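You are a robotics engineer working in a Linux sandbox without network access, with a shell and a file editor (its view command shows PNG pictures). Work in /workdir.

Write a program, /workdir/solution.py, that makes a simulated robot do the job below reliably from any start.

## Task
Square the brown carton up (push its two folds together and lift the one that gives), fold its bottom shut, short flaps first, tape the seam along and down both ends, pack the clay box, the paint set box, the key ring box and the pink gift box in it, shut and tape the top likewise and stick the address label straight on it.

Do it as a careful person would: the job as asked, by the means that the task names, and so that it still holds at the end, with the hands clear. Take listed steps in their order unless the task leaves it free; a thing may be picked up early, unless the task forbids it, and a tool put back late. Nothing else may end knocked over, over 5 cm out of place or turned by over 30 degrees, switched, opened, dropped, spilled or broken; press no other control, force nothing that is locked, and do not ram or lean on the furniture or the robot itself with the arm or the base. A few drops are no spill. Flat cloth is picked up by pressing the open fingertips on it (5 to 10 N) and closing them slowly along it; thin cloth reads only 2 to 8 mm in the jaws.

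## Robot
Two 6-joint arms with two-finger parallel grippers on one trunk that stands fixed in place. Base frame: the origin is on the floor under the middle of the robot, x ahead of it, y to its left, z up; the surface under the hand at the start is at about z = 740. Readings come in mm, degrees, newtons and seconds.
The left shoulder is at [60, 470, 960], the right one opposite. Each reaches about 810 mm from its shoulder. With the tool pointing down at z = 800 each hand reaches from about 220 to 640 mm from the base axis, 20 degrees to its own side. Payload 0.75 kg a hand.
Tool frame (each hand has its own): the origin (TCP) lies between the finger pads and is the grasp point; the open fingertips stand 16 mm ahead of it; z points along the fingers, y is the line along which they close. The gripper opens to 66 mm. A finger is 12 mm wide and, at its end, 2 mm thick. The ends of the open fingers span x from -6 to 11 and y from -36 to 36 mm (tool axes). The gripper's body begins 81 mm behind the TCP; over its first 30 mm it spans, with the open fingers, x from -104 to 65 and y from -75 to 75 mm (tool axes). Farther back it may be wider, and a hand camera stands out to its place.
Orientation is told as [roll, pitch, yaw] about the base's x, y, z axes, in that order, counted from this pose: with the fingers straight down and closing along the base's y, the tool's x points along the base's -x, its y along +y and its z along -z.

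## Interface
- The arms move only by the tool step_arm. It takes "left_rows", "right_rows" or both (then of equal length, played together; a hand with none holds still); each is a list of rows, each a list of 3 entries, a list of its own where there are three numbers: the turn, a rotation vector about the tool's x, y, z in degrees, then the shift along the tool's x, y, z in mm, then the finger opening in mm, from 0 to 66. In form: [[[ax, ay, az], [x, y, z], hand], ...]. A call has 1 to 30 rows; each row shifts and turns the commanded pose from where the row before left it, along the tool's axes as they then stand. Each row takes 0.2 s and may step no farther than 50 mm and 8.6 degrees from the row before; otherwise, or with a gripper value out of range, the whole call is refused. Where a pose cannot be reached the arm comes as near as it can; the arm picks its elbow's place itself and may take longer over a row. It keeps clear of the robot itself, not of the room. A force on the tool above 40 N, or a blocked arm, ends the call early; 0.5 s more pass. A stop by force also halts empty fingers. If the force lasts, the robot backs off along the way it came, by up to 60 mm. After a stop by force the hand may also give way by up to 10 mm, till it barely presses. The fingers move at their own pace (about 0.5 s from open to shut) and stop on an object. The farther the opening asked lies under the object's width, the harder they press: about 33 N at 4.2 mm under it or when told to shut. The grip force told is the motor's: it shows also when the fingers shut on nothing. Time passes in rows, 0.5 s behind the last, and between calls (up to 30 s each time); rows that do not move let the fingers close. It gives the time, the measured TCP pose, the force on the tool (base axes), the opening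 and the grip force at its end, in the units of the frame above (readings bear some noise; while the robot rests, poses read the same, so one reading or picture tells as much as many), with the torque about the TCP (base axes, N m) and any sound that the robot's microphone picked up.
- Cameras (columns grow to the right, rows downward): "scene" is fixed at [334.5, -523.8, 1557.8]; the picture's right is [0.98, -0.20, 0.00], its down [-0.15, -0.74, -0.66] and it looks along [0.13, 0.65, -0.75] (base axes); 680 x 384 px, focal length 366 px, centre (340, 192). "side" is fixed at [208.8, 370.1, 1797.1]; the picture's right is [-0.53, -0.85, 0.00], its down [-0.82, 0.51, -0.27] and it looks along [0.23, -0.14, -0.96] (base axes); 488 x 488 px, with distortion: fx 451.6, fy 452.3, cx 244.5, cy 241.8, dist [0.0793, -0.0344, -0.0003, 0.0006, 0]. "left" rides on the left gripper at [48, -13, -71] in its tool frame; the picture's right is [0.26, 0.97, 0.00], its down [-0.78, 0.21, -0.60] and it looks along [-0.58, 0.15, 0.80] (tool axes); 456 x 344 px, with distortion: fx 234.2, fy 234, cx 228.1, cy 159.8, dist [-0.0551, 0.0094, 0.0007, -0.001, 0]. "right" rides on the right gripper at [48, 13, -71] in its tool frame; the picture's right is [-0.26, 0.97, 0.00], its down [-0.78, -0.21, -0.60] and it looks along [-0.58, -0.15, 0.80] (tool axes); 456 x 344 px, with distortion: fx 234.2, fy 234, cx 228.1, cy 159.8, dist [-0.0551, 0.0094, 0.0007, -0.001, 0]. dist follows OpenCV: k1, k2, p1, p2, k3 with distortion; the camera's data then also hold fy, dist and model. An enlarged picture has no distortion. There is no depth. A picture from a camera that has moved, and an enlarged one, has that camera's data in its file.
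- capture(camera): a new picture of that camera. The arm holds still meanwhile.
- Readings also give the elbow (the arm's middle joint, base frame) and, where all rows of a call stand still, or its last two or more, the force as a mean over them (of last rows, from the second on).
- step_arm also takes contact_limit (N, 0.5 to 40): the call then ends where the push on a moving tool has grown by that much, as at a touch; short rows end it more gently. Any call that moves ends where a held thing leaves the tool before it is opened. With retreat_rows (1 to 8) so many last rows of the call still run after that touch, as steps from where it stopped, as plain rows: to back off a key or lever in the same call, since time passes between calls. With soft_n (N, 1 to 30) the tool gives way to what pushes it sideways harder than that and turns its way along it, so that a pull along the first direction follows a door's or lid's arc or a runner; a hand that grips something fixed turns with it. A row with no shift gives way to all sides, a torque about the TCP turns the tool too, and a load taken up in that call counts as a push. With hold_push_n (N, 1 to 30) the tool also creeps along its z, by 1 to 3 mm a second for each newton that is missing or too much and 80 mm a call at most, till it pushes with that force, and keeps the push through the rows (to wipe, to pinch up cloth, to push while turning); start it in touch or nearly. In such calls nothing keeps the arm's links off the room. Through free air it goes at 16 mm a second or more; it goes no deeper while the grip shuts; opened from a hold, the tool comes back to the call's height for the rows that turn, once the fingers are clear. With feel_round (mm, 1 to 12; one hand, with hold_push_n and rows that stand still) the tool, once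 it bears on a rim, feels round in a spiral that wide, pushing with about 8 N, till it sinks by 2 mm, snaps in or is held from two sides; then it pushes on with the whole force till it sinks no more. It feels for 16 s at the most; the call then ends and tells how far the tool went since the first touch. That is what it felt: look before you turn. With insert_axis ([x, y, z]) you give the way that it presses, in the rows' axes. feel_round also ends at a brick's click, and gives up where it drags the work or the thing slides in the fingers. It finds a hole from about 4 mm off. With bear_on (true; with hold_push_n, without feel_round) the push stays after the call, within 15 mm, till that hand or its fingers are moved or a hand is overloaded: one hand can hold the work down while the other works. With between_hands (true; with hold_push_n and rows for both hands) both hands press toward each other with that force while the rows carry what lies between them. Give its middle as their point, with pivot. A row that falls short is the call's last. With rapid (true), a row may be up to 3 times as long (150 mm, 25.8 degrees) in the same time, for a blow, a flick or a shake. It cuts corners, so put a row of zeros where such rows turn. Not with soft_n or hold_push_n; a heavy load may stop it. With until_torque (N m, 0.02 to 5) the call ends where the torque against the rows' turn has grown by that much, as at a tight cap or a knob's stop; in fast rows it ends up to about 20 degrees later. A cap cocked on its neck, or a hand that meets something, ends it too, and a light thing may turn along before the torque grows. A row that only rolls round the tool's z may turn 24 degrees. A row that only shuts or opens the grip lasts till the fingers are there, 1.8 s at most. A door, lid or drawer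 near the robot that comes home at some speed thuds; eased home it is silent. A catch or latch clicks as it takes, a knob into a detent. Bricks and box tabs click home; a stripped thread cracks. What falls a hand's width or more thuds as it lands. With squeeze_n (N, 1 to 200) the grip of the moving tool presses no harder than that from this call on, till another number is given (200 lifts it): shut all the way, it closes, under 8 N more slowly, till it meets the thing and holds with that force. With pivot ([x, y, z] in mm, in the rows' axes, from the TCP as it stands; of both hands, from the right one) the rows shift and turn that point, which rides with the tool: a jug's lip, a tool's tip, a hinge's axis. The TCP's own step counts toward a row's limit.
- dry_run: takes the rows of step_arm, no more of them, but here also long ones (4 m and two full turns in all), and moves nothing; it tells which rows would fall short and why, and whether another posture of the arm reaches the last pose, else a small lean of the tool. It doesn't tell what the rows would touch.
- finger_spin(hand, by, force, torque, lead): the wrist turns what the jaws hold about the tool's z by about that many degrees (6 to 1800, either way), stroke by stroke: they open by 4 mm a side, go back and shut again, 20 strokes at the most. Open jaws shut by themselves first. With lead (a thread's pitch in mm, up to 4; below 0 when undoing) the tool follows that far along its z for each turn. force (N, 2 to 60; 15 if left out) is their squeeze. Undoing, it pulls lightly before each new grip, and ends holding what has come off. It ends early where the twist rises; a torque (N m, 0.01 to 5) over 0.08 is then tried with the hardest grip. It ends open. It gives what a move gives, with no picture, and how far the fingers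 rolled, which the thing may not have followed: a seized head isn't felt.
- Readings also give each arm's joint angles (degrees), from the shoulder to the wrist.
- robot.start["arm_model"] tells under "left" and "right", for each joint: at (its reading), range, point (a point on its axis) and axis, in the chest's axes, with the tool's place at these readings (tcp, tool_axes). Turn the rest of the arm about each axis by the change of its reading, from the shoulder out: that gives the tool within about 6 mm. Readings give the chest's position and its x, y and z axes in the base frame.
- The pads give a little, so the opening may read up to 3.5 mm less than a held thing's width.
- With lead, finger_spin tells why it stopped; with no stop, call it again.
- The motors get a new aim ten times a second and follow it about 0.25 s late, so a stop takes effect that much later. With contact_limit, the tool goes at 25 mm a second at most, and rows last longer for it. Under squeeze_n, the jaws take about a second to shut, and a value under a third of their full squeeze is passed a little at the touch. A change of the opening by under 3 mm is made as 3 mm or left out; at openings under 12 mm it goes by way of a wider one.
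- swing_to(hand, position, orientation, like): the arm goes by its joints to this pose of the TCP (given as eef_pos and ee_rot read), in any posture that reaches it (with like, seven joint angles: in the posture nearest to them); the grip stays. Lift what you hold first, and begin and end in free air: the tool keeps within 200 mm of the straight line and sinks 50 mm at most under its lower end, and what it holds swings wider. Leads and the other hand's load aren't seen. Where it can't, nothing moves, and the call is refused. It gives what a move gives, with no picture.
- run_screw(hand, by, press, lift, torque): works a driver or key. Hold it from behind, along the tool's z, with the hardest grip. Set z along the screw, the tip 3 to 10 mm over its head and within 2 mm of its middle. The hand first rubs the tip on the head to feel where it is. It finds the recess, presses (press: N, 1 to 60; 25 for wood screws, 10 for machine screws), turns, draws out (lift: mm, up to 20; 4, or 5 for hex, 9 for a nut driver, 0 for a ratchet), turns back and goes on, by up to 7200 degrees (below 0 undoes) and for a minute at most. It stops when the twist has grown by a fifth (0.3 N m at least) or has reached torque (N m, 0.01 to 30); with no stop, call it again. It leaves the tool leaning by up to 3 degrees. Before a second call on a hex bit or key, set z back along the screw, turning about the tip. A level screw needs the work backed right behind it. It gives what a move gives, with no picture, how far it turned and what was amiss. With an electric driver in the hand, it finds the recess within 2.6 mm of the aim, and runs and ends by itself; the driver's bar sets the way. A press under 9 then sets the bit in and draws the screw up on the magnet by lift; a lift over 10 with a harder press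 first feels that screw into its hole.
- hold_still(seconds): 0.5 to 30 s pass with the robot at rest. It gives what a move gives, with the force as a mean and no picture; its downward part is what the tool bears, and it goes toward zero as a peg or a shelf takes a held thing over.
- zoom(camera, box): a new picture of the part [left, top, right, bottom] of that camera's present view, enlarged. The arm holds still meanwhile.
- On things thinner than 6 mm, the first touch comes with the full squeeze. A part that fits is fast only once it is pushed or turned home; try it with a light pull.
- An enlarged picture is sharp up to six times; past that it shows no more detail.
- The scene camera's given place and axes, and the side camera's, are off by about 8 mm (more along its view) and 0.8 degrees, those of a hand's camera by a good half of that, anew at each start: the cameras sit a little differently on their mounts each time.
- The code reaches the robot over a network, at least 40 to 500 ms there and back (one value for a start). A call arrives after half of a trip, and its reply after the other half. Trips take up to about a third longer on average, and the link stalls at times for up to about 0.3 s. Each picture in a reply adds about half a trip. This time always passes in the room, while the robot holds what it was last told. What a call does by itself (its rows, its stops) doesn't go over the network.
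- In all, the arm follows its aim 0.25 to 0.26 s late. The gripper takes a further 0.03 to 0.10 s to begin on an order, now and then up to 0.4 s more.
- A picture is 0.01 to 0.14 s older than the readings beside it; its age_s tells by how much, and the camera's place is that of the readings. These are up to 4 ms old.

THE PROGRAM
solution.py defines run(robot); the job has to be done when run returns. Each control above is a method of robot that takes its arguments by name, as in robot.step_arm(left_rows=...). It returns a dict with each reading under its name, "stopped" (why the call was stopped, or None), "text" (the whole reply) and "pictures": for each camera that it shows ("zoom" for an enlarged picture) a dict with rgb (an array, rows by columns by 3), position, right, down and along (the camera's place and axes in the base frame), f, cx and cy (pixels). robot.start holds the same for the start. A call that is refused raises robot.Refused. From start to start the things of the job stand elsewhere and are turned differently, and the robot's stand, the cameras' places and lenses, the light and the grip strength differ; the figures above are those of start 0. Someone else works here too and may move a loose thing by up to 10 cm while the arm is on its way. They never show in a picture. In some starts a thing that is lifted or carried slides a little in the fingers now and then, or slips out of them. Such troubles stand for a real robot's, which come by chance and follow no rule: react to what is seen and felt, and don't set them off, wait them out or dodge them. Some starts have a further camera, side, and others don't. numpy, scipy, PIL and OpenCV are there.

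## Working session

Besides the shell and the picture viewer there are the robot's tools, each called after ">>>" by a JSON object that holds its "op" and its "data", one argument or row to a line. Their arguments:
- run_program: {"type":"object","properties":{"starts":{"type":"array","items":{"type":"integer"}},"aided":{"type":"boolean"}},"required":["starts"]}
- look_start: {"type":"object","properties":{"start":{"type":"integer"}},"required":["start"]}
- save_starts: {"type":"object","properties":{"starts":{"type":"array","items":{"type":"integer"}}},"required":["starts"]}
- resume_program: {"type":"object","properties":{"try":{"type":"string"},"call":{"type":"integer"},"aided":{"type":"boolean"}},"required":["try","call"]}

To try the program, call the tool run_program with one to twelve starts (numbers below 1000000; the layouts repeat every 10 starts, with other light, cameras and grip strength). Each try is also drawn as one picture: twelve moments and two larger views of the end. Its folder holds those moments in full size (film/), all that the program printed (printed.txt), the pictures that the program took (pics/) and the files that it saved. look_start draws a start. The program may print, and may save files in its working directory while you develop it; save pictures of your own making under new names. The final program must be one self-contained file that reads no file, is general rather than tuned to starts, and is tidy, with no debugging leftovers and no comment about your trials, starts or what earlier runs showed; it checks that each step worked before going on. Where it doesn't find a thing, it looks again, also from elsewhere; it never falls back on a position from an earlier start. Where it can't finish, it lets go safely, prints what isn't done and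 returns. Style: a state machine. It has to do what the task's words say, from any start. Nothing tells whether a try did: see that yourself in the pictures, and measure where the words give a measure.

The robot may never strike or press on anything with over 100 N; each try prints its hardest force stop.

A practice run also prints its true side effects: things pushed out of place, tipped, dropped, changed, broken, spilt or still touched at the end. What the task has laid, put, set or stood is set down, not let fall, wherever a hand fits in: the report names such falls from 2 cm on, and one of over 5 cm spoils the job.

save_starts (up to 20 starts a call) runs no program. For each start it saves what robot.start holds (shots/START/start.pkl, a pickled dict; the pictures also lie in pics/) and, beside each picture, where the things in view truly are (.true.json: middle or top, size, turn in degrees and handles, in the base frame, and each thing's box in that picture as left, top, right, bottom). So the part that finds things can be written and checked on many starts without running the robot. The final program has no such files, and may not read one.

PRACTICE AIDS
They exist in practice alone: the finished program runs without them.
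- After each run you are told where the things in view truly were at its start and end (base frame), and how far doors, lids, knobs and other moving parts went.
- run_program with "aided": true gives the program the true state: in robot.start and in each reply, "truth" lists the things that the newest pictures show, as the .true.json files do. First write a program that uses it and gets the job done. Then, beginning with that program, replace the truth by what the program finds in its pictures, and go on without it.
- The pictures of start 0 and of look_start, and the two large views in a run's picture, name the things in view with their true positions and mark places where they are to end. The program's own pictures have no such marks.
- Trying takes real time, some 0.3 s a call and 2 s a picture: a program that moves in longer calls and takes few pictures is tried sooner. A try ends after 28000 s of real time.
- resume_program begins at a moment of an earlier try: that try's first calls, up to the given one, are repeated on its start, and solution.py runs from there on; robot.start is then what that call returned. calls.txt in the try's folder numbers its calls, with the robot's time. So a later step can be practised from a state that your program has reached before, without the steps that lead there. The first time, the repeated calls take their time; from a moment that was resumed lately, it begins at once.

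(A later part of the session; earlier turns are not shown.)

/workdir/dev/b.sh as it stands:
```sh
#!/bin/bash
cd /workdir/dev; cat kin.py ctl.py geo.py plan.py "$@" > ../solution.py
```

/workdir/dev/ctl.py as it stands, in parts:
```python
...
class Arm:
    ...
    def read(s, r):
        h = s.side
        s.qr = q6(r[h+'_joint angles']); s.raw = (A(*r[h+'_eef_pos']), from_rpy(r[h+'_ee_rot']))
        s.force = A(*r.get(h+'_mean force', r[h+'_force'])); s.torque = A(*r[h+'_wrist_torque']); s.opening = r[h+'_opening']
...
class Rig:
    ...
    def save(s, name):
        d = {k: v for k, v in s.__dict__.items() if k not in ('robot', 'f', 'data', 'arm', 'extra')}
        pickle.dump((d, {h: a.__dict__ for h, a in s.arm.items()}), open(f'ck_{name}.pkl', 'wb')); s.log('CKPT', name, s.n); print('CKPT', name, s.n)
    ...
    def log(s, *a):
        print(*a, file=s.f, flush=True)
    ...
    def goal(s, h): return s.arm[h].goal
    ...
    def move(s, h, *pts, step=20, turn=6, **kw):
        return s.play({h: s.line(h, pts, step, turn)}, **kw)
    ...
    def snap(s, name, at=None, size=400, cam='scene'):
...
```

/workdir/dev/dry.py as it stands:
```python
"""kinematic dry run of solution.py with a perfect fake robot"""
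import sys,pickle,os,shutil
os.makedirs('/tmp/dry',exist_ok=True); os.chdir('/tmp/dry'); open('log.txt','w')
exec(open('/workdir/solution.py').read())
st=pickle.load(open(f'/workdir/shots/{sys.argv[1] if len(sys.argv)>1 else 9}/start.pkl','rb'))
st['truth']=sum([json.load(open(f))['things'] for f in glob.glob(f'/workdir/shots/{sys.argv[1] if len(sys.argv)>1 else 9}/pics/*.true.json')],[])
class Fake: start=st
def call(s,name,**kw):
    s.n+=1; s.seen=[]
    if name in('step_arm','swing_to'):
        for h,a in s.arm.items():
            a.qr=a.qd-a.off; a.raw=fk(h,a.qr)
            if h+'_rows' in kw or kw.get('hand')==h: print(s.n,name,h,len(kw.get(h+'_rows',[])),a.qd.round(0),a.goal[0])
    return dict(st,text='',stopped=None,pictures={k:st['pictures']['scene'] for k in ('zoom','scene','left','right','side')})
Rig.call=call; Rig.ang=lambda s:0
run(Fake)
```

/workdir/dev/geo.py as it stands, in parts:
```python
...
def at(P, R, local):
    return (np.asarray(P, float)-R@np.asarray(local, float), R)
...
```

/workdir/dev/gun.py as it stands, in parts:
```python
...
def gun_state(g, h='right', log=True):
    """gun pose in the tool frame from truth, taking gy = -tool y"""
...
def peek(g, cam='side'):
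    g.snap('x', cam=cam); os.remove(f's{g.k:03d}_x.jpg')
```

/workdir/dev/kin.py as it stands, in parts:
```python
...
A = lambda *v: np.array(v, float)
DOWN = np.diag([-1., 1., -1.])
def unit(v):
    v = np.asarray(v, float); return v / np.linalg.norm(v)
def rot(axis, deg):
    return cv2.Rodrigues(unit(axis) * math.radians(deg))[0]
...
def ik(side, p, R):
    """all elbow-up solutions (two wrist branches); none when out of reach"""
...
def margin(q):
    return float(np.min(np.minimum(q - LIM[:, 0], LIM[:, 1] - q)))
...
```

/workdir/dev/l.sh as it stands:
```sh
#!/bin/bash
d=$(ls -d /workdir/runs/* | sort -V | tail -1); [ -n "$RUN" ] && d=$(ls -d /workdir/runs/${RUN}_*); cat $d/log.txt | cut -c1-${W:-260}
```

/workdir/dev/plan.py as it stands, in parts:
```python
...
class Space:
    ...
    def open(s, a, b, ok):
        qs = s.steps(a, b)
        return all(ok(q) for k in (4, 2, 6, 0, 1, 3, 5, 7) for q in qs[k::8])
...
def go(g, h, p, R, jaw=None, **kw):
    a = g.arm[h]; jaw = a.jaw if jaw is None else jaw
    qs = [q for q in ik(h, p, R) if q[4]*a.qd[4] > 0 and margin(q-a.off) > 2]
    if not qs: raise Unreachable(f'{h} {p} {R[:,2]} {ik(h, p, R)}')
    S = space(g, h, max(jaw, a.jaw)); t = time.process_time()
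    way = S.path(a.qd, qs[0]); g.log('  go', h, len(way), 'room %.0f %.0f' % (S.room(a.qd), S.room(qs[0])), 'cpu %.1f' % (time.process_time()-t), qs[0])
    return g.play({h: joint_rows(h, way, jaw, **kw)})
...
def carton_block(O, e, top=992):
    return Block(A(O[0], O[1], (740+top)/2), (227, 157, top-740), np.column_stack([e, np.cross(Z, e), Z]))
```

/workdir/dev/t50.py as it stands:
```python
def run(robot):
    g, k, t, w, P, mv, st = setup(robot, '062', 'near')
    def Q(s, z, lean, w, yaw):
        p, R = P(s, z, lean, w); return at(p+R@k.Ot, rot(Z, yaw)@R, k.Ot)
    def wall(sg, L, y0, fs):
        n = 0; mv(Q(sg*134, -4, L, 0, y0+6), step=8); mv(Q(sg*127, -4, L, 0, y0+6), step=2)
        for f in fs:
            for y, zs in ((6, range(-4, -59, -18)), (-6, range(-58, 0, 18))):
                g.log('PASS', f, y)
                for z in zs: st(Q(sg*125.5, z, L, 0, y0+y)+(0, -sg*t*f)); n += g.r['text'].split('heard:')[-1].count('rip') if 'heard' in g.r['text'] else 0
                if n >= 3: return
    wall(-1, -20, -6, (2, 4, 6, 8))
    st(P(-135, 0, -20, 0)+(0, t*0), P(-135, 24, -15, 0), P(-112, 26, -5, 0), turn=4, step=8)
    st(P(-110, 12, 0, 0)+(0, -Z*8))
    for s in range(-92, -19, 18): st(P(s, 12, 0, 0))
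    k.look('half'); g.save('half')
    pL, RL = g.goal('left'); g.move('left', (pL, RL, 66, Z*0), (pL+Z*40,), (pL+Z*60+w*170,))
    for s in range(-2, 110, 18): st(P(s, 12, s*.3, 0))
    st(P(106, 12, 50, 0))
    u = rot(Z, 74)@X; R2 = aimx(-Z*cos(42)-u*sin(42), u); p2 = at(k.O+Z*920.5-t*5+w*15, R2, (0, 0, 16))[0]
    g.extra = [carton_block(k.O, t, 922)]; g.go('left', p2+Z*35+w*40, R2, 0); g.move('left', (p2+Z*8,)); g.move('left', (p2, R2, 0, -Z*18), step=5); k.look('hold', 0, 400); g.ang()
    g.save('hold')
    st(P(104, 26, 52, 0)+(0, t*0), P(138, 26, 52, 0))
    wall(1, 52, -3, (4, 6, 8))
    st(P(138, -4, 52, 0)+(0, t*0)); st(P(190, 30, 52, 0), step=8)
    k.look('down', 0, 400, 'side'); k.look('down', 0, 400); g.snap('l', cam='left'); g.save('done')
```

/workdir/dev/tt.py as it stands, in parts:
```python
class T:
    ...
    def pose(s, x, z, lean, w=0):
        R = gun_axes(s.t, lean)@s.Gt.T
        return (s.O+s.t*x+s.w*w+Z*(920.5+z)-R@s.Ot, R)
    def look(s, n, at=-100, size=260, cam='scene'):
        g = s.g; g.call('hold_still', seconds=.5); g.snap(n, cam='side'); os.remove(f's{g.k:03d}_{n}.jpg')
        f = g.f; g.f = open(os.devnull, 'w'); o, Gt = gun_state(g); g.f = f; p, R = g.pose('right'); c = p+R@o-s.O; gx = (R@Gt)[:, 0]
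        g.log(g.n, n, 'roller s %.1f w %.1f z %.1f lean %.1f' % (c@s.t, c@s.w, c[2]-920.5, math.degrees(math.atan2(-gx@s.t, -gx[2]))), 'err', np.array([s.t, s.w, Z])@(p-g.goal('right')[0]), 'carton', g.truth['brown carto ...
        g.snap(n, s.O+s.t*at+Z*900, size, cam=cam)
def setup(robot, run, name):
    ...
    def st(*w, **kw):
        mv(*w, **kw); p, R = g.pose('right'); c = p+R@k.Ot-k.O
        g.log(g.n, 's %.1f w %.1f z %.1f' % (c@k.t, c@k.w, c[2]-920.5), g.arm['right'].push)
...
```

View /workdir/pics/m.png

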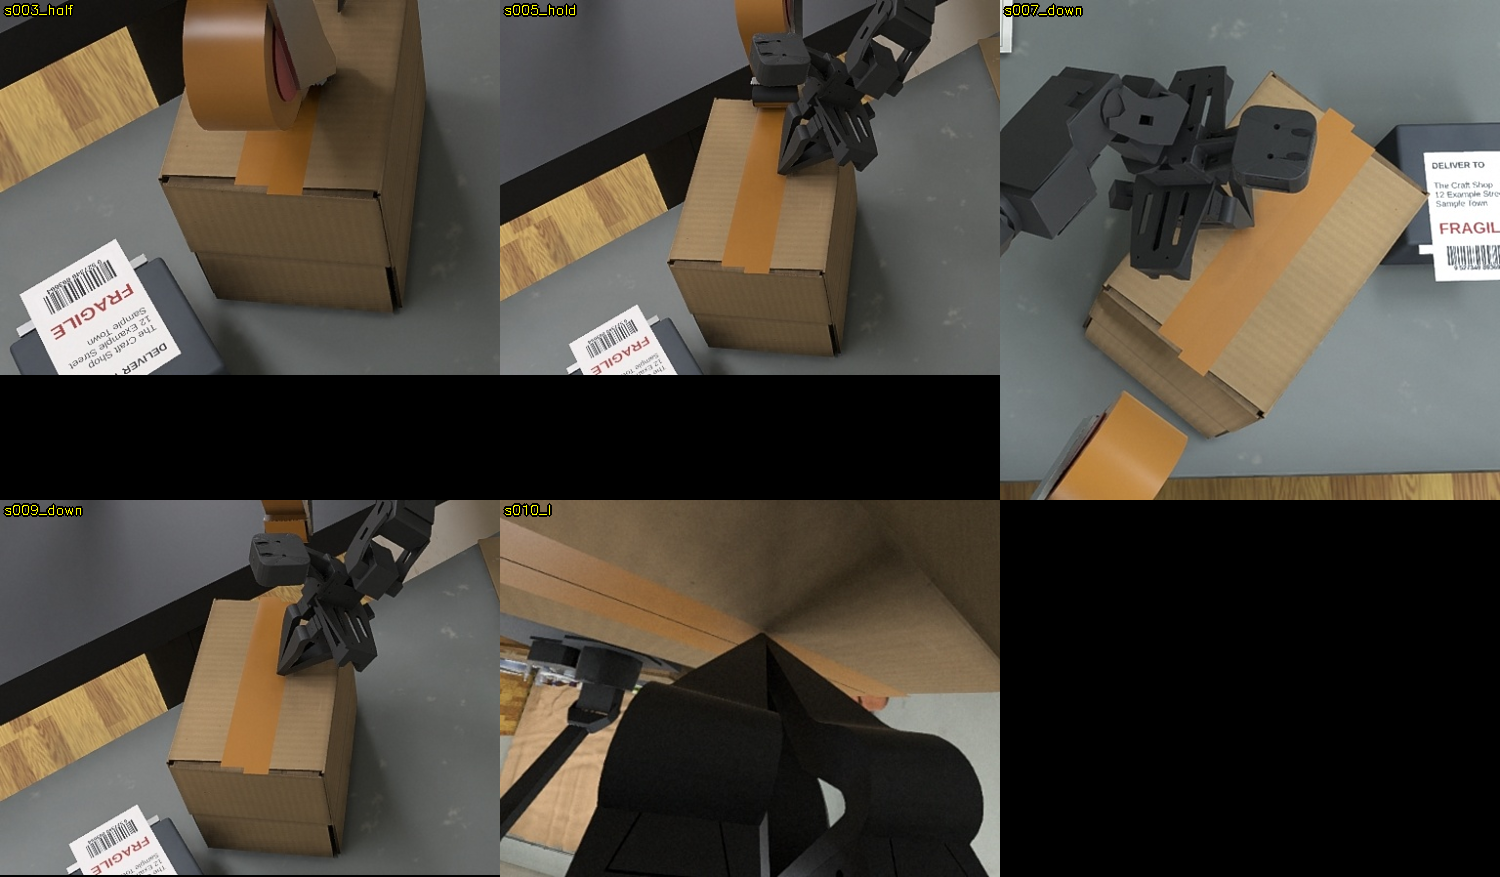

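```bash
cd /workdir/dev; python3 - <<'E'
s=open('t50.py').read()
a=s.index("    def wall("); b=s.index("    st(P(-135, 0, -20")
s=s[:a]+'''    def wall(sg, L, y, fs):
        n = 0; zs = list(range(-54, 4, 8))[::-sg]; mv(Q(sg*136, zs[0], L, 0, y), step=8); mv(Q(sg*127, zs[0], L, 0, y), step=2)
        for f in fs:
            g.log('PASS', f, y)
            for z in zs: st(Q(sg*125.5, z, L, 0, y)+(0, -sg*t*f)); n += g.r['text'].split('heard:')[-1].count('rip') if 'heard' in g.r['text'] else 0
            k.look('w', sg*110, 250, 'side' if sg > 0 else 'scene'); zs = zs[::-1]
            if n >= 3: return
    wall(-1, -50, -12, (10, 10, 13))
'''+s[b:].replace("P(-135, 0, -20, 0)","P(-135, 0, -50, 0)").replace("wall(1, 52, -3, (4, 6, 8))","wall(1, 64, 3, (10, 10, 14))").replace("P(138, 26, 52, 0)","P(132, 26, 58, 0)").replace("P(138, -4, 52, 0)","P(138, -4, 62, 0)")
open('t51.py','w').write(s)
E
./b.sh fold.py gun.py tt.py t51.py; DRY=1 python3 dry.py 9 | tail -1
```

```text
CKPT done 295
```

>>> {"op": "resume_program", "data": {
  "try": "runs/062_start9",
  "call": 188,
  "aided": true
}}

```text
start 9: the program ran to its end; ended at 418 s after 96 calls; force stops 0; side effects: carton back bottom is still touched; ca gun is still touched; picture: runs/069_start9/film.png
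truly, at the start (base frame, mm): brown carton middle [430.0, 100.0, 742.0], turned -90.0 degrees; clay box middle [344.0, 476.0, 765.0], turned 67.0 degrees; brown carton inside top [385.0, 100.0, 818.0], turned -90.0 degrees; paint set box middle [415.0, 441.0, 763.0], turned 60.0 degrees; key ring box middle [487.0, 406.0, 761.0], turned 70.0 degrees; pink gift box middle [559.0, 371.0, 767.0], turned 57.0 degrees; address label middle [469.0, -250.0, 815.0], turned -90.0 degrees; brown carton back bottom flap middle [341.0, -50.0, 751.0], turned to 0.0 degrees (shut 90.0, open 0.0); brown carton back wall middle [430.0, -50.0, 751.0], turned to 178.0 degrees (shut 90.0, open 0.0); brown carton front bottom flap middle [341.0, 100.0, 742.0], turned to 0.0 degrees (shut 90.0, open 0.0); brown carton left bottom flap middle [345.0, 135.0, 748.0], turned to 0.0 degrees (shut 90.0, open 0.0); order ware board middle [449.0, 419.0, 744.0], turned 64.0 degrees; brown carton left wall middle [430.0, 135.0, 748.0], turned to 2.0 degrees (shut 90.0, open 0.0); door lever middle [89.0, 671.0, 1021.0], turned to -0.0 degrees (shut 0.0, open 40.0); brown carton back top flap middle [519.0, -50.0, 751.0], turned to 0.0 degrees (shut 90.0, open 0.0); brown carton front top flap middle [519.0, 100.0, 742.0], turned to 0.0 degrees (shut 90.0, open 0.0)
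truly, at the end (base frame, mm): brown carton middle [372.0, -101.0, 866.0], turned -39.0 degrees; clay box middle [344.0, 476.0, 765.0], turned 67.0 degrees; brown carton inside top [421.0, -42.0, 911.0], turned -39.0 degrees; paint set box middle [415.0, 441.0, 763.0], turned 60.0 degrees; key ring box middle [487.0, 406.0, 761.0], turned 70.0 degrees; pink gift box middle [559.0, 371.0, 767.0], turned 57.0 degrees; address label middle [469.0, -250.0, 815.0], turned -90.0 degrees; brown carton back bottom flap middle [451.0, -16.0, 917.0], turned to 90.6 degrees (shut 90.0, open 0.0); brown carton front bottom flap middle [397.0, -71.0, 917.0], turned to 90.4 degrees (shut 90.0, open 0.0); brown carton left bottom flap middle [365.0, 2.0, 908.0], turned to 97.3 degrees (shut 90.0, open 0.0); red tape gun middle [207.0, 128.0, 1058.0], turned -36.0 degrees; brown carton back wall middle [475.0, 14.0, 866.0], turned to 92.6 degrees (shut 90.0, open 0.0); brown carton right bottom flap middle [482.0, -90.0, 907.0], turned to 98.6 degrees (shut 90.0, open 0.0); brown carton left wall middle [337.0, 27.0, 866.0], turned to 87.4 degrees (shut 90.0, open 0.0); brown carton right wall middle [510.0, -115.0, 866.0], turned to 87.4 degrees (shut 90.0, open 0.0); brown carton back top flap middle [475.0, 14.0, 778.0], turned to -0.3 degrees (shut 90.0, open 0.0)
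truly, parts that move: brown carton back bottom flap turns from 90 (shut) to 0 (open) degrees: 0 at the start, 0 to 90.6 on the way, 90.6 at the end; brown carton back wall turns from 90 (shut) to 0 (open) degrees: 178 at the start, 92.6 to 178 on the way, 92.6 at the end; brown carton front bottom flap turns from 90 (shut) to 0 (open) degrees: 0 at the start, 0 to 90.5 on the way, 90.4 at the end; brown carton left bottom flap turns from 90 (shut) to 0 (open) degrees: 0 at the start, 0 to 97.5 on the way, 97.3 at the end; brown carton left wall turns from 90 (shut) to 0 (open) degrees: 2 at the start, 2 to 87.4 on the way, 87.4 at the end; door lever turns from 0 (shut) to 40 (open) degrees: -0 at the start, -0 to -0 on the way, -0 at the end; brown carton back top flap turns from 90 (shut) to 0 (open) degrees: 0 at the start, -0.3 to 0.5 on the way, -0.3 at the end; brown carton front top flap turns from 90 (shut) to 0 (open) degrees: 0 at the start, 0 to 0 on the way, 0 at the end
CKPT half 224
CKPT hold 239
CKPT done 284
```

```bash
cd /workdir/dev; ./l.sh | sed 's/\[.*//' | cut -c1-70 | tr '\n' '|'; python3 mos.py 4 380 's0*.jpg'
```

```text
    gun slant 70.8 inplane -0.1 pivot in gun |PASS 10 -12|192 s -129.4 w -1.6 z -61.8 |193 s -125.9 w -3.3 z -58.4 |194 s -124.1 w -3.7 z -52.4 |195 s -123.8 w -3.8 z -44.8 |  NOTE 196 heard: rip|196 s -123.6 w -3.5 z -35.3 |  NOTE 197 heard: rip|197 s -122.4 w -3.4 z -27.9 |198 s -122.3 w -3.5 z -18.8 |199 s -122.4 w -3.6 z -11.3 |201 w roller s -130.3 w -0.0 z -21.5 lean -43.6 err |PASS 10 -12|203 s -122.8 w -2.3 z -8.7 |  NOTE 204 heard: rip|204 s -122.6 w -0.4 z -8.4 |  NOTE 205 heard: rip|205 s -122.7 w -0.4 z -15.7 |206 s -122.9 w -0.3 z -23.6 |  NOTE 207 heard: rip|207 s -122.8 w -0.3 z -31.6 |208 s -123.0 w -0.1 z -39.0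 |209 s -122.6 w -0.4 z -48.1 |210 s -122.3 w -2.0 z -56.9 |212 w roller s -129.2 w -2.4 z -69.9 lean -44.4 err |215 s -109.0 w 0.6 z 22.2 |  NOTE 216 heard: snap, rip|216 s -108.4 w -0.3 z 11.6 |  NOTE 217 heard: rip|217 s -90.0 w 0.0 z 11.2 |218 s -72.4 w -0.9 z 11.0 |  NOTE 219 heard: rip|219 s -55.4 w 0.7 z 10.8 |  NOTE 220 heard: rip|220 s -37.3 w 1.1 z 11.6 |  NOTE 221 heard: rip|221 s -16.7 w 1.6 z 11.3 |223 half roller s -15.5 w 14.6 z 10.1 lean -1.6 err |CKPT half 224|  NOTE 226 heard: rip|226 s 0.3 w 0.4 z 11.6 |  NOTE 227 heard: rip|227 s 22.1 w 0.9 z 12.5 |228 s 35.2 w 1.5 z 12.1 |  NOTE 229 heard: rip|229 s 48.9 w 1.5 z 12.2 |  NOTE 230 heard: rip|230 s 65.1 w 2.6 z 11.8 |  NOTE 231 heard: rip|231 s 80.3 w 1.1 z 11.0 |  NOTE 232 heard: rip|232 s 98.1 w 0.8 z 11.5 |233 s 102.2 w -1.5 z 9.2 |  go left 3 room 22 20 cpu 0.0 |238 hold roller s 100.8 w 5.5 z 10.0 lean 52.2 err |    T |CKPT hold 239|240 s 137.5 w -1.2 z 16.3 |PASS 10 3|  NOTE 243 heard: rip|243 s 122.6 w -1.8 z -13.2 |244 s 122.0 w -0.4 z -17.4 |245 s 122.3 w 0.4 z -25.1 |246 s 121.9 w -0.3 z -33.7 |247 s 121.2 w -0.6 z -40.2 |248 s 121.3 w -0.3 z -49.1 |249 s 121.0 w -0.2 z -57.2 |250 s 121.4 w -0.7 z -63.9 |252 w roller s 125.4 w 5.1 z -71.0 lean 58.6 err |PASS 10 3|254 s 120.7 w -0.2 z -64.9 |255 s 119.5 w -1.0 z -63.8 |256 s 118.9 w -1.6 z -56.4 |257 s 118.7 w -1.1 z -49.2 |258 s 118.5 w -0.5 z -41.3 |259 s 118.3 w -0.1 z -32.1 |260 s 117.6 w -0.8 z -24.1 |261 s 117.7 w -0.5 z -16.0 |263 w roller s 123.6 w 6.0 z -21.9 lean 58.1 err |PASS 14 3|265 s 113.8 w 0.4 z -13.1 |266 s 113.1 w 1.4 z -16.1 |267 s 112.2 w 0.8 z -23.1 |268 s 112.4 w 1.0 z -32.4 |269 s 111.9 w 1.2 z -40.2 |270 s 111.6 w 0.6 z -48.2 |271 s 111.7 w 0.8 z -55.5 |272 s 111.4 w 0.2 z -63.6 |274 w roller s 122.4 w 2.8 z -79.2 lean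 55.5 err |276 s 142.7 w -1.6 z -17.7 |  NOTE 277 heard: snap|277 s 195.0 w -0.5 z 14.5 |279 down roller s 211.6 w 0.7 z -0.0 lean 44.3 err |282 down roller s 211.6 w 0.9 z 1.0 lean 44.3 err |CKPT done 284|/workdir/runs/069_start9 10 (951, 1520, 3)
```

View /workdir/pics/m.png

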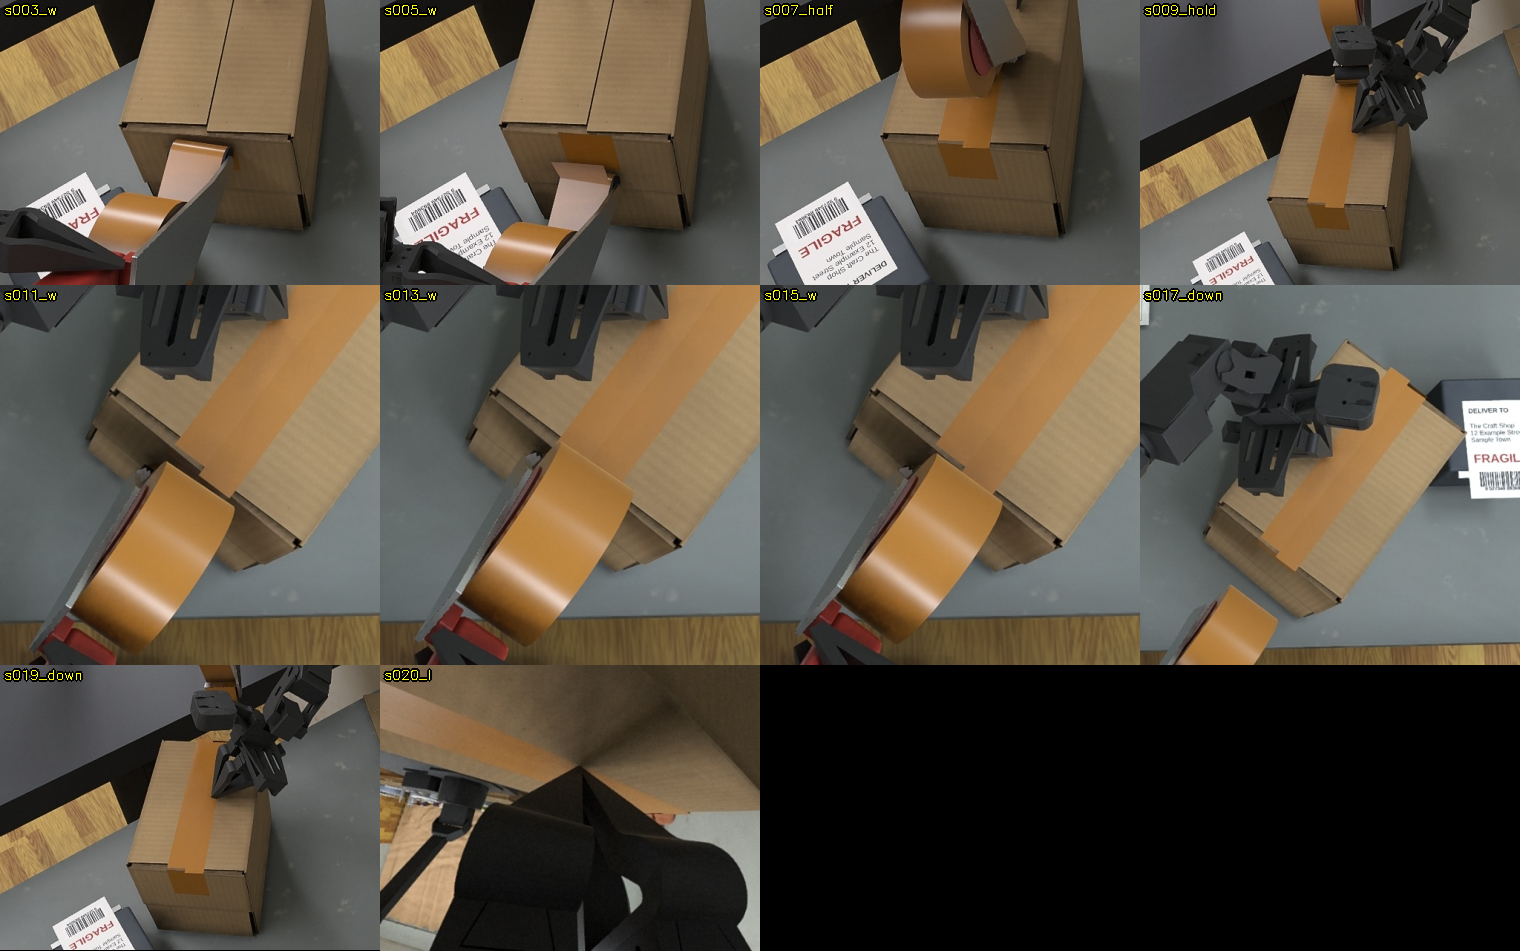

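```bash
cd /workdir/dev; cat > t52.py <<'E'
def run(robot):
    g, k, t, w, P, mv, st = setup(robot, '069', 'done')
    pL, RL = g.goal('left'); g.move('left', (pL, RL, 0, Z*0), (pL+Z*40,)); g.extra = [carton_block(k.O, t, 922)]
    g.go('left', A(420, 380, 1060), DOWN, 66)
    g.snap('wall', k.O+t*110+Z*880, 200, 'side')
    c = g.cams['side']['position']; g.log(c, g.cams['scene']['position'])
    mv(P(150, 40, 60, 0), step=15); mv(P(60, 40, 30, 0), step=15, turn=4)
    C = A(400, -250, 1000); v = unit(c-C)
    best = None
    for a in range(0, 360, 10):
        gx = unit(np.cross(v, rot(Z, a)@X)); G = np.column_stack([gx, np.cross(v, gx), v])
        p, R = at(C, G@k.Gt.T, k.Ot); qs = ik('right', p, R)
        if qs and margin(qs[0]) > 8 and qs[0][4] > 20 and p[2] > 950:
            d = np.abs(qs[0]-g.arm['right'].qd).sum()
            if best is None or d < best[0]: best = (d, p, R)
    g.go('right', *best[1:], step=20, turn=4)
    peek(g); o, Gt = gun_state(g); p, R = g.pose('right'); g.log(g.truth['red tape gun'], p+R@o, (R@Gt).round(3).tolist())
    g.snap('gun', p+R@o+R@Gt@A(-20, 15, 0), 130, 'side'); g.snap('gun', p+R@o+R@Gt@A(-20, 15, 0), 130); g.snap('gun', p+R@o+R@Gt@A(-120, 35, 0), 400, 'side')
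E
./b.sh fold.py gun.py tt.py t52.py; DRY=1 python3 dry.py 9 | tail -3
```

```text
290 step_arm right 13 [ 73.  10.  87. -69.  33.  45.] [ 325.2   45.2 1147.6]
291 step_arm right 30 [ 36. -11.  60. -40.  75.  50.] [ 428.4 -352.3 1380.9]
292 step_arm right 21 [ 14.   7.  75. -12.  97.  73.] [ 456.4 -415.2 1097. ]
```

>>> {"op": "resume_program", "data": {
  "try": "runs/069_start9",
  "call": 284,
  "aided": true
}}

```text
start 9: the program ran to its end; ended at 442 s after 12 calls; force stops 0; side effects: ca gun is still touched; picture: runs/070_start9/film.png
truly, at the start (base frame, mm): brown carton middle [430.0, 100.0, 742.0], turned -90.0 degrees; clay box middle [344.0, 476.0, 765.0], turned 67.0 degrees; brown carton inside top [385.0, 100.0, 818.0], turned -90.0 degrees; paint set box middle [415.0, 441.0, 763.0], turned 60.0 degrees; key ring box middle [487.0, 406.0, 761.0], turned 70.0 degrees; pink gift box middle [559.0, 371.0, 767.0], turned 57.0 degrees; address label middle [469.0, -250.0, 815.0], turned -90.0 degrees; brown carton back bottom flap middle [341.0, -50.0, 751.0], turned to 0.0 degrees (shut 90.0, open 0.0); brown carton back wall middle [430.0, -50.0, 751.0], turned to 178.0 degrees (shut 90.0, open 0.0); brown carton front bottom flap middle [341.0, 100.0, 742.0], turned to 0.0 degrees (shut 90.0, open 0.0); brown carton left bottom flap middle [345.0, 135.0, 748.0], turned to 0.0 degrees (shut 90.0, open 0.0); order ware board middle [449.0, 419.0, 744.0], turned 64.0 degrees; brown carton left wall middle [430.0, 135.0, 748.0], turned to 2.0 degrees (shut 90.0, open 0.0); door lever middle [89.0, 671.0, 1021.0], turned to -0.0 degrees (shut 0.0, open 40.0); brown carton back top flap middle [519.0, -50.0, 751.0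], turned to 0.0 degrees (shut 90.0, open 0.0); brown carton front top flap middle [519.0, 100.0, 742.0], turned to 0.0 degrees (shut 90.0, open 0.0)
truly, at the end (base frame, mm): brown carton middle [372.0, -101.0, 866.0], turned -39.0 degrees; clay box middle [344.0, 476.0, 765.0], turned 67.0 degrees; brown carton inside top [421.0, -42.0, 911.0], turned -39.0 degrees; paint set box middle [415.0, 441.0, 763.0], turned 60.0 degrees; key ring box middle [487.0, 406.0, 761.0], turned 70.0 degrees; pink gift box middle [559.0, 371.0, 767.0], turned 57.0 degrees; address label middle [469.0, -250.0, 815.0], turned -90.0 degrees; red tape gun middle [418.0, -390.0, 1048.0], turned 130.0 degrees; order ware board middle [449.0, 419.0, 744.0], turned 64.0 degrees; label feeder middle [495.0, -250.0, 777.0], turned -90.0 degrees; brown carton right bottom flap middle [482.0, -89.0, 908.0], turned to 98.6 degrees (shut 90.0, open 0.0); brown carton right wall middle [510.0, -115.0, 866.0], turned to 87.4 degrees (shut 90.0, open 0.0); brown carton front bottom flap middle [397.0, -71.0, 917.0], turned to 90.4 degrees (shut 90.0, open 0.0); carton leaflet middle [755.0, 350.0, 873.0], turned -90.0 degrees; brown carton left wall middle [337.0, 27.0, 866.0], turned to 87.4 degrees (shut 90.0, open 0.0); brown carton left bottom flap middle [365.0, 2.0, 908.0], turned to 97.2 degrees (shut 90.0, open 0.0)
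truly, parts that move: brown carton back bottom flap turns from 90 (shut) to 0 (open) degrees: 0 at the start, 0 to 90.6 on the way, 90.5 at the end; brown carton back wall turns from 90 (shut) to 0 (open) degrees: 178 at the start, 92.6 to 178 on the way, 92.6 at the end; brown carton front bottom flap turns from 90 (shut) to 0 (open) degrees: 0 at the start, 0 to 90.5 on the way, 90.4 at the end; brown carton left bottom flap turns from 90 (shut) to 0 (open) degrees: 0 at the start, 0 to 97.5 on the way, 97.2 at the end; brown carton left wall turns from 90 (shut) to 0 (open) degrees: 2 at the start, 2 to 87.4 on the way, 87.4 at the end; door lever turns from 0 (shut) to 40 (open) degrees: -0 at the start, -0 to -0 on the way, -0 at the end; brown carton back top flap turns from 90 (shut) to 0 (open) degrees: 0 at the start, -0.3 to 0.5 on the way, -0.3 at the end; brown carton front top flap turns from 90 (shut) to 0 (open) degrees: 0 at the start, 0 to 0 on the way, 0 at the end
```

```bash
cd /workdir/dev; W=400 ./l.sh; python3 mos.py 2 700 's0*.jpg'
```

```text
    gun slant 68.2 inplane -6.0 pivot in gun [-192.7   35.8  -20.9] open 23.0 roller [258.8  92.6 921.5] seen
  go left 2 room 34 121 cpu 0.0 [14.   2.1 87.4 -0.  90.4 14. ]
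[ 185.5  192.6 1805.9] [ 936.6 -221.2 1570.9]
  go right 3 room 5 92 cpu 0.0 [ 12.6   8.6  73.7 -10.5  98.8  66.7]
    gun slant 43.2 inplane 0.4 pivot in gun [-194.9   36.4  -17.7] open 21.7 roller [ 407.8 -302.   926.7] seen
{'name': 'red tape gun', 'centre': [418.0, -390.0, 1048.0], 'size': [307.0, 125.0, 58.0], 'yaw': 130.0, 'tilt': 56, 'foot_top_z': [901.0, 1196.0], 'handles': [[467.0, -421.0, 1124.0]]} [ 407.8 -302.   926.7] [[-0.37, -0.834, -0.409], [0.428, -0.544, 0.722], [-0.825, 0.092, 0.558]]
/workdir/runs/070_start9 4 (1400, 1400, 3)
```

View /workdir/pics/m.png

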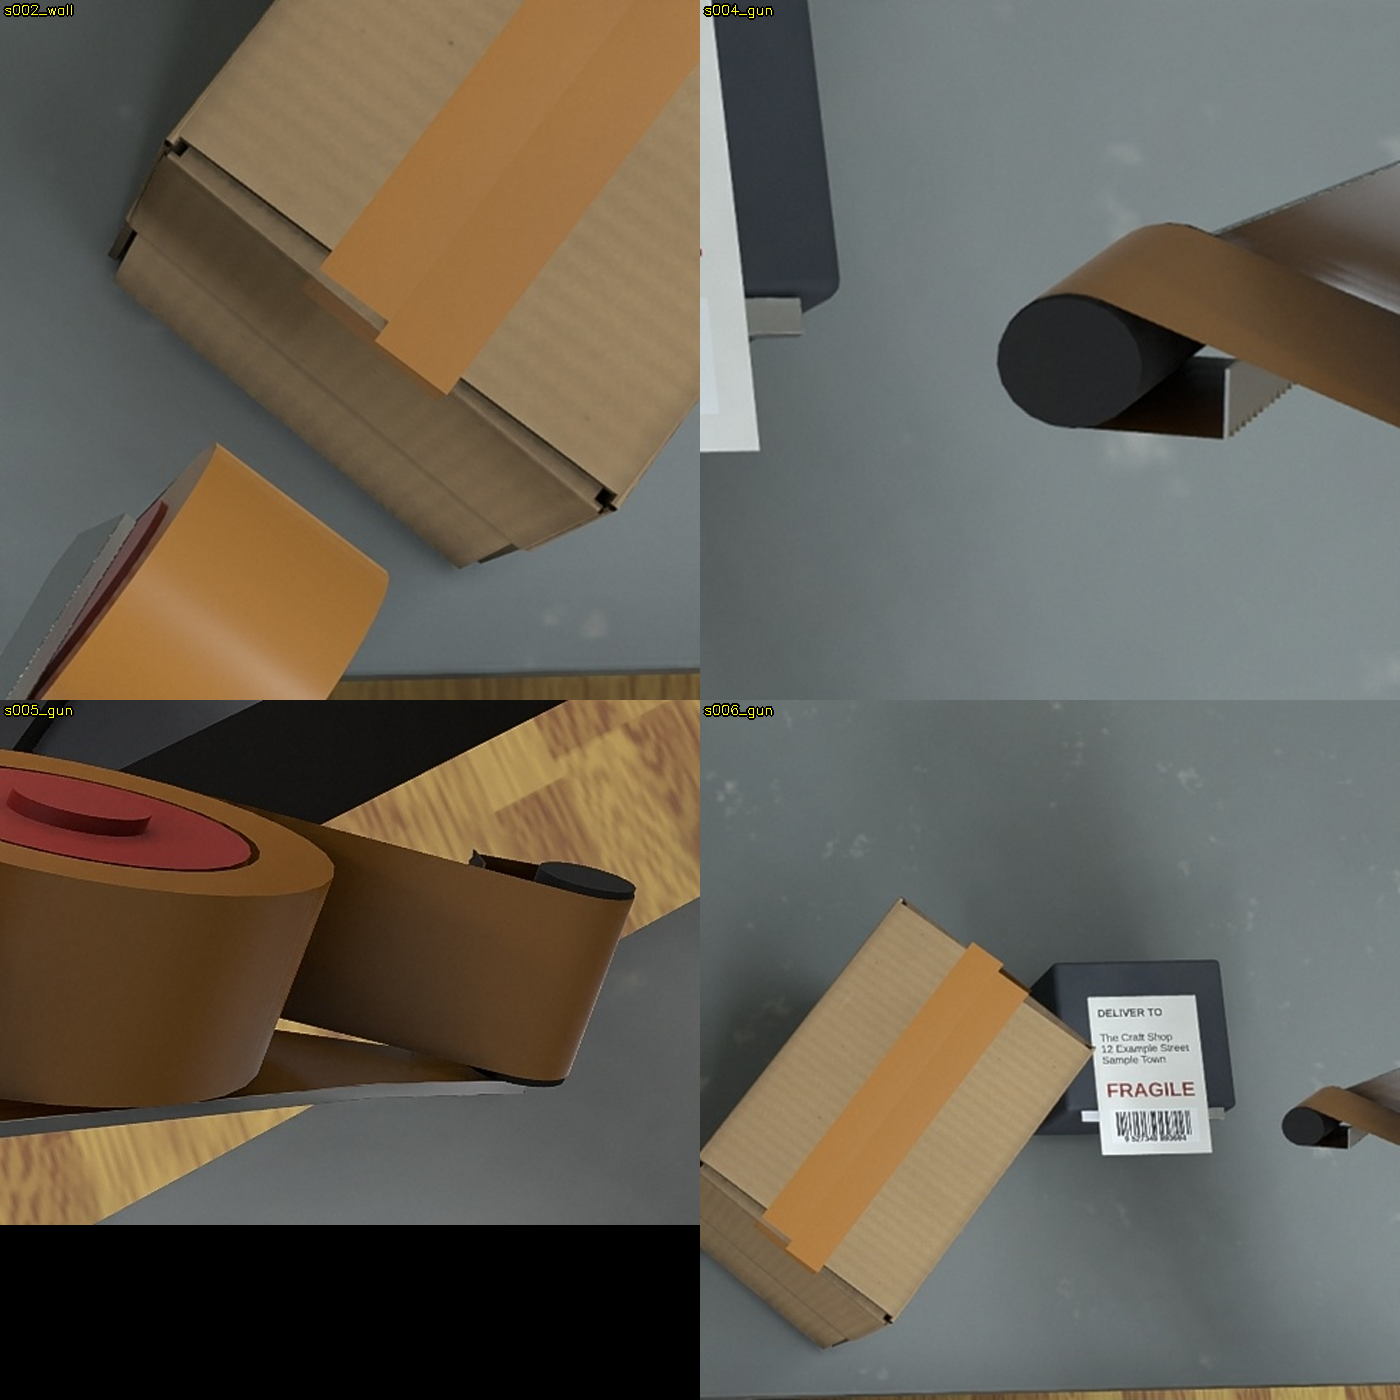

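```bash
cd /workdir/dev; python3 - <<'E'
import cv2,numpy as np
a=cv2.imread('/workdir/runs/064_start9/s005_over.jpg'); b=cv2.imread('/workdir/runs/064_start9/s007_half.jpg'); c=cv2.imread('/workdir/runs/069_start9/s011_w.jpg'); d=cv2.imread('/workdir/runs/069_start9/s015_w.jpg')
print(a.shape,c.shape)
f=lambda im,x,y,s: cv2.resize(im[y:y+s,x:x+s],(380,380),interpolation=cv2.INTER_CUBIC)
cv2.imwrite('/workdir/pics/m.png',np.hstack([f(a,200,40,200),f(b,220,0,150),f(c,130,190,140),f(d,130,190,140)]))
E
```

```text
(384, 512, 3) (488, 488, 3)
```

View /workdir/pics/m.png

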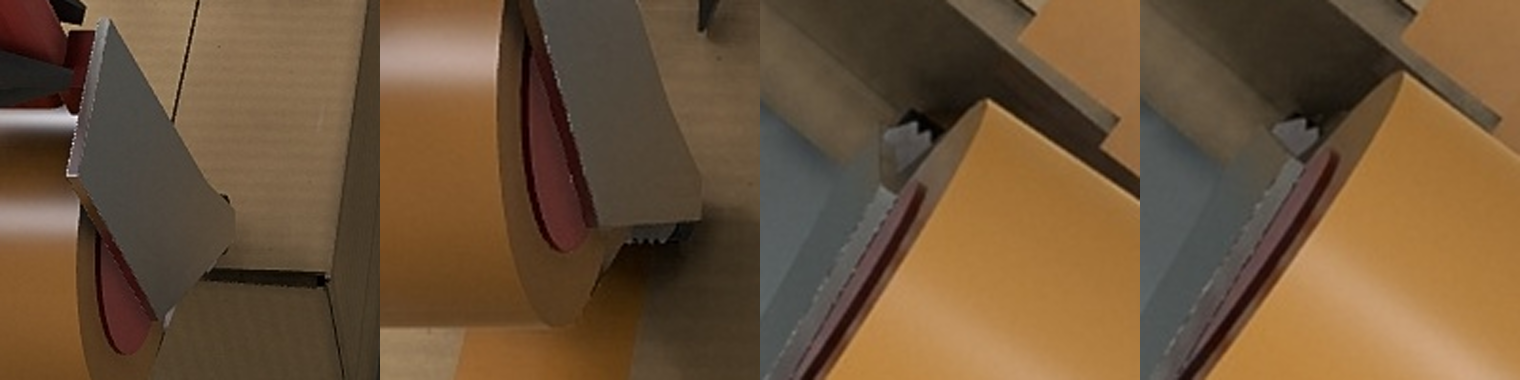

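```bash
cd /workdir/dev
cat > t53.py <<'E'
def run(robot):
    g, k, t, w, P, mv, st = setup(robot, '069', 'hold')
    def Q(s, z, lean, w, yaw):
        p, R = P(s, z, lean, w); return at(p+R@k.Ot, rot(Z, yaw)@R, k.Ot)
    st(P(104, 26, 52, 0)+(0, t*0), P(136, 26, 58, 0)); y = 0
    mv(Q(134, -24, 56, 0, y), step=8); mv(Q(126, -24, 56, 0, y), step=2)
    for f in (3, 6, 9): st(Q(125, -24, 56, 0, y)+(0, -t*f))
    for L in range(58, 81, 2):
        st(Q(125, -24, L, 0, y)); g.log('L', L)
        if 'rip' in g.r['text'].split('heard')[-1] and 'heard' in g.r['text']: break
    k.look('w', 110, 250, 'side'); L += 3
    for z in list(range(-24, -52, -6))+list(range(-42, 5, 6)): st(Q(125, z, L, 0, y))
    k.look('w', 110, 250, 'side')
    st(P(138, -4, 62, 0)+(0, t*0)); st(P(190, 30, 52, 0), step=8)
    g.snap('wall', k.O+t*110+Z*880, 200, 'side'); g.save('done')
E
./b.sh fold.py gun.py tt.py t53.py; DRY=1 python3 dry.py 9 | tail -1
```

```text
CKPT done 280
```

>>> {"op": "resume_program", "data": {
  "try": "runs/069_start9",
  "call": 239,
  "aided": true
}}

```text
start 9: the program ran to its end; ended at 418 s after 41 calls; force stops 0; side effects: carton back bottom is still touched; ca gun is still touched; picture: runs/071_start9/film.png
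truly, at the start (base frame, mm): brown carton middle [430.0, 100.0, 742.0], turned -90.0 degrees; clay box middle [344.0, 476.0, 765.0], turned 67.0 degrees; brown carton inside top [385.0, 100.0, 818.0], turned -90.0 degrees; paint set box middle [415.0, 441.0, 763.0], turned 60.0 degrees; key ring box middle [487.0, 406.0, 761.0], turned 70.0 degrees; pink gift box middle [559.0, 371.0, 767.0], turned 57.0 degrees; address label middle [469.0, -250.0, 815.0], turned -90.0 degrees; brown carton back bottom flap middle [341.0, -50.0, 751.0], turned to 0.0 degrees (shut 90.0, open 0.0); brown carton back wall middle [430.0, -50.0, 751.0], turned to 178.0 degrees (shut 90.0, open 0.0); brown carton front bottom flap middle [341.0, 100.0, 742.0], turned to 0.0 degrees (shut 90.0, open 0.0); brown carton left bottom flap middle [345.0, 135.0, 748.0], turned to 0.0 degrees (shut 90.0, open 0.0); order ware board middle [449.0, 419.0, 744.0], turned 64.0 degrees; brown carton left wall middle [430.0, 135.0, 748.0], turned to 2.0 degrees (shut 90.0, open 0.0); door lever middle [89.0, 671.0, 1021.0], turned to -0.0 degrees (shut 0.0, open 40.0); brown carton back top flap middle [519.0, -50.0, 751.0], turned to 0.0 degrees (shut 90.0, open 0.0); brown carton front top flap middle [519.0, 100.0, 742.0], turned to 0.0 degrees (shut 90.0, open 0.0)
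truly, at the end (base frame, mm): brown carton middle [372.0, -101.0, 866.0], turned -39.0 degrees; clay box middle [344.0, 476.0, 765.0], turned 67.0 degrees; brown carton inside top [421.0, -42.0, 911.0], turned -39.0 degrees; paint set box middle [415.0, 441.0, 763.0], turned 60.0 degrees; key ring box middle [487.0, 406.0, 761.0], turned 70.0 degrees; pink gift box middle [559.0, 371.0, 767.0], turned 57.0 degrees; address label middle [469.0, -250.0, 815.0], turned -90.0 degrees; brown carton back bottom flap middle [451.0, -16.0, 917.0], turned to 90.6 degrees (shut 90.0, open 0.0); brown carton front bottom flap middle [397.0, -72.0, 917.0], turned to 90.4 degrees (shut 90.0, open 0.0); brown carton left bottom flap middle [365.0, 2.0, 908.0], turned to 97.3 degrees (shut 90.0, open 0.0); red tape gun middle [210.0, 127.0, 1070.0], turned -41.0 degrees; brown carton back wall middle [475.0, 13.0, 866.0], turned to 92.6 degrees (shut 90.0, open 0.0); brown carton right bottom flap middle [482.0, -90.0, 907.0], turned to 98.6 degrees (shut 90.0, open 0.0); brown carton left wall middle [337.0, 27.0, 866.0], turned to 87.4 degrees (shut 90.0, open 0.0); brown carton right wall middle [510.0, -115.0, 866.0], turned to 87.4 degrees (shut 90.0, open 0.0); brown carton back top flap middle [475.0, 14.0, 778.0], turned to -0.4 degrees (shut 90.0, open 0.0)
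truly, parts that move: brown carton back bottom flap turns from 90 (shut) to 0 (open) degrees: 0 at the start, 0 to 90.6 on the way, 90.6 at the end; brown carton back wall turns from 90 (shut) to 0 (open) degrees: 178 at the start, 92.6 to 178 on the way, 92.6 at the end; brown carton front bottom flap turns from 90 (shut) to 0 (open) degrees: 0 at the start, 0 to 90.5 on the way, 90.4 at the end; brown carton left bottom flap turns from 90 (shut) to 0 (open) degrees: 0 at the start, 0 to 97.5 on the way, 97.3 at the end; brown carton left wall turns from 90 (shut) to 0 (open) degrees: 2 at the start, 2 to 87.4 on the way, 87.4 at the end; door lever turns from 0 (shut) to 40 (open) degrees: -0 at the start, -0 to -0 on the way, -0 at the end; brown carton back top flap turns from 90 (shut) to 0 (open) degrees: 0 at the start, -0.4 to 0.5 on the way, -0.4 at the end; brown carton front top flap turns from 90 (shut) to 0 (open) degrees: 0 at the start, 0 to 0 on the way, 0 at the end
CKPT done 280
```

```bash
cd /workdir/dev; ./l.sh | sed 's/\[.*//' | cut -c1-70 | tr '\n' '|'; python3 mos.py 3 500 's0*.jpg'
```

```text
    gun slant 67.1 inplane 1.2 pivot in gun |241 s 141.3 w -2.2 z 15.2 |244 s 123.4 w -1.2 z -37.3 |245 s 120.9 w -0.5 z -38.1 |246 s 119.6 w -0.1 z -38.0 |247 s 117.1 w -0.3 z -37.3 |L 58|248 s 118.0 w -1.4 z -37.7 |L 60|249 s 118.5 w -0.2 z -37.4 |L 62|250 s 117.5 w -1.0 z -38.3 |L 64|251 s 118.2 w -0.4 z -38.6 |L 66|252 s 118.6 w 0.2 z -38.4 |L 68|253 s 118.3 w -0.6 z -38.5 |L 70|254 s 118.7 w -0.9 z -39.2 |L 72|255 s 118.3 w -0.1 z -38.5 |L 74|256 s 118.7 w -0.7 z -39.2 |L 76|257 s 119.2 w 0.3 z -39.2 |L 78|258 s 119.0 w -1.6 z -38.8 |L 80|260 w roller s 123.1 w -3.8 z -46.8 lean 73.1 err |262 s 119.2 w -0.5 z -39.7 |263 s 119.7 w -0.2 z -42.3 |264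 s 119.2 w -0.7 z -46.3 |265 s 120.2 w -0.6 z -53.5 |266 s 119.8 w -0.9 z -58.8 |267 s 119.8 w -0.9 z -58.8 |268 s 119.2 w -1.1 z -56.9 |269 s 119.4 w -1.0 z -49.1 |270 s 119.6 w -0.7 z -42.4 |271 s 119.7 w -0.8 z -38.5 |272 s 119.4 w -1.5 z -33.2 |273 s 119.4 w -1.3 z -24.8 |274 s 119.6 w -1.3 z -18.0 |276 w roller s 124.3 w -6.2 z -27.4 lean 76.1 err |278 s 144.0 w -2.3 z -17.7 |  NOTE 279 heard: snap|279 s 195.9 w 0.1 z 22.8 |CKPT done 280|/workdir/runs/071_start9 3 (500, 1500, 3)
```

View /workdir/pics/m.png

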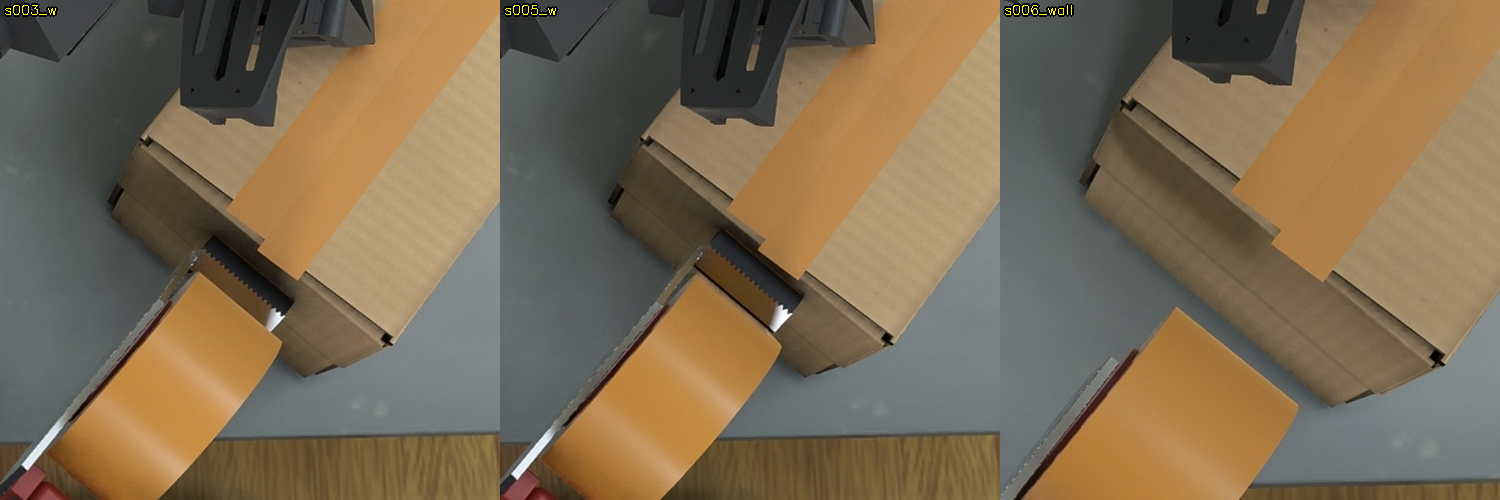

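```bash
cd /workdir/dev; cat > t54.py <<'E'
def run(robot):
    g, k, t, w, P, mv, st = setup(robot, '069', 'hold')
    def Q(s, z, lean, w, yaw):
        p, R = P(s, z, lean, w); return at(p+R@k.Ot, rot(Z, yaw)@R, k.Ot)
    heard = lambda: 'heard' in g.r['text'] and 'rip' in g.r['text'].split('heard')[-1]
    pL, RL = g.goal('left'); g.move('left', (pL, RL, 0, -Z*25))
    st(P(104, 26, 52, 0)+(0, t*0), P(136, 26, 58, 0)); y = 2; L = 78; ww = 3
    mv(Q(134, 4, L, ww, y), step=8); mv(Q(126, 4, L, ww, y), step=2)
    for z in (4, -14, -32):
        st(Q(125, z, L, ww, y)+(0, -t*4)); g.log('Z', z)
        for f in range(5, 19, 1):
            st(Q(125, z, L, ww, y)+(0, -t*f)); g.log('f', f)
            if heard(): break
        k.look('w', 110, 250, 'side')
    st(P(138, -4, 62, 0)+(0, t*0)); st(P(190, 30, 52, 0), step=8)
    g.snap('wall', k.O+t*110+Z*880, 200, 'side'); g.save('done')
E
./b.sh fold.py gun.py tt.py t54.py; DRY=1 python3 dry.py 9 | tail -1
```

```text
CKPT done 301
```

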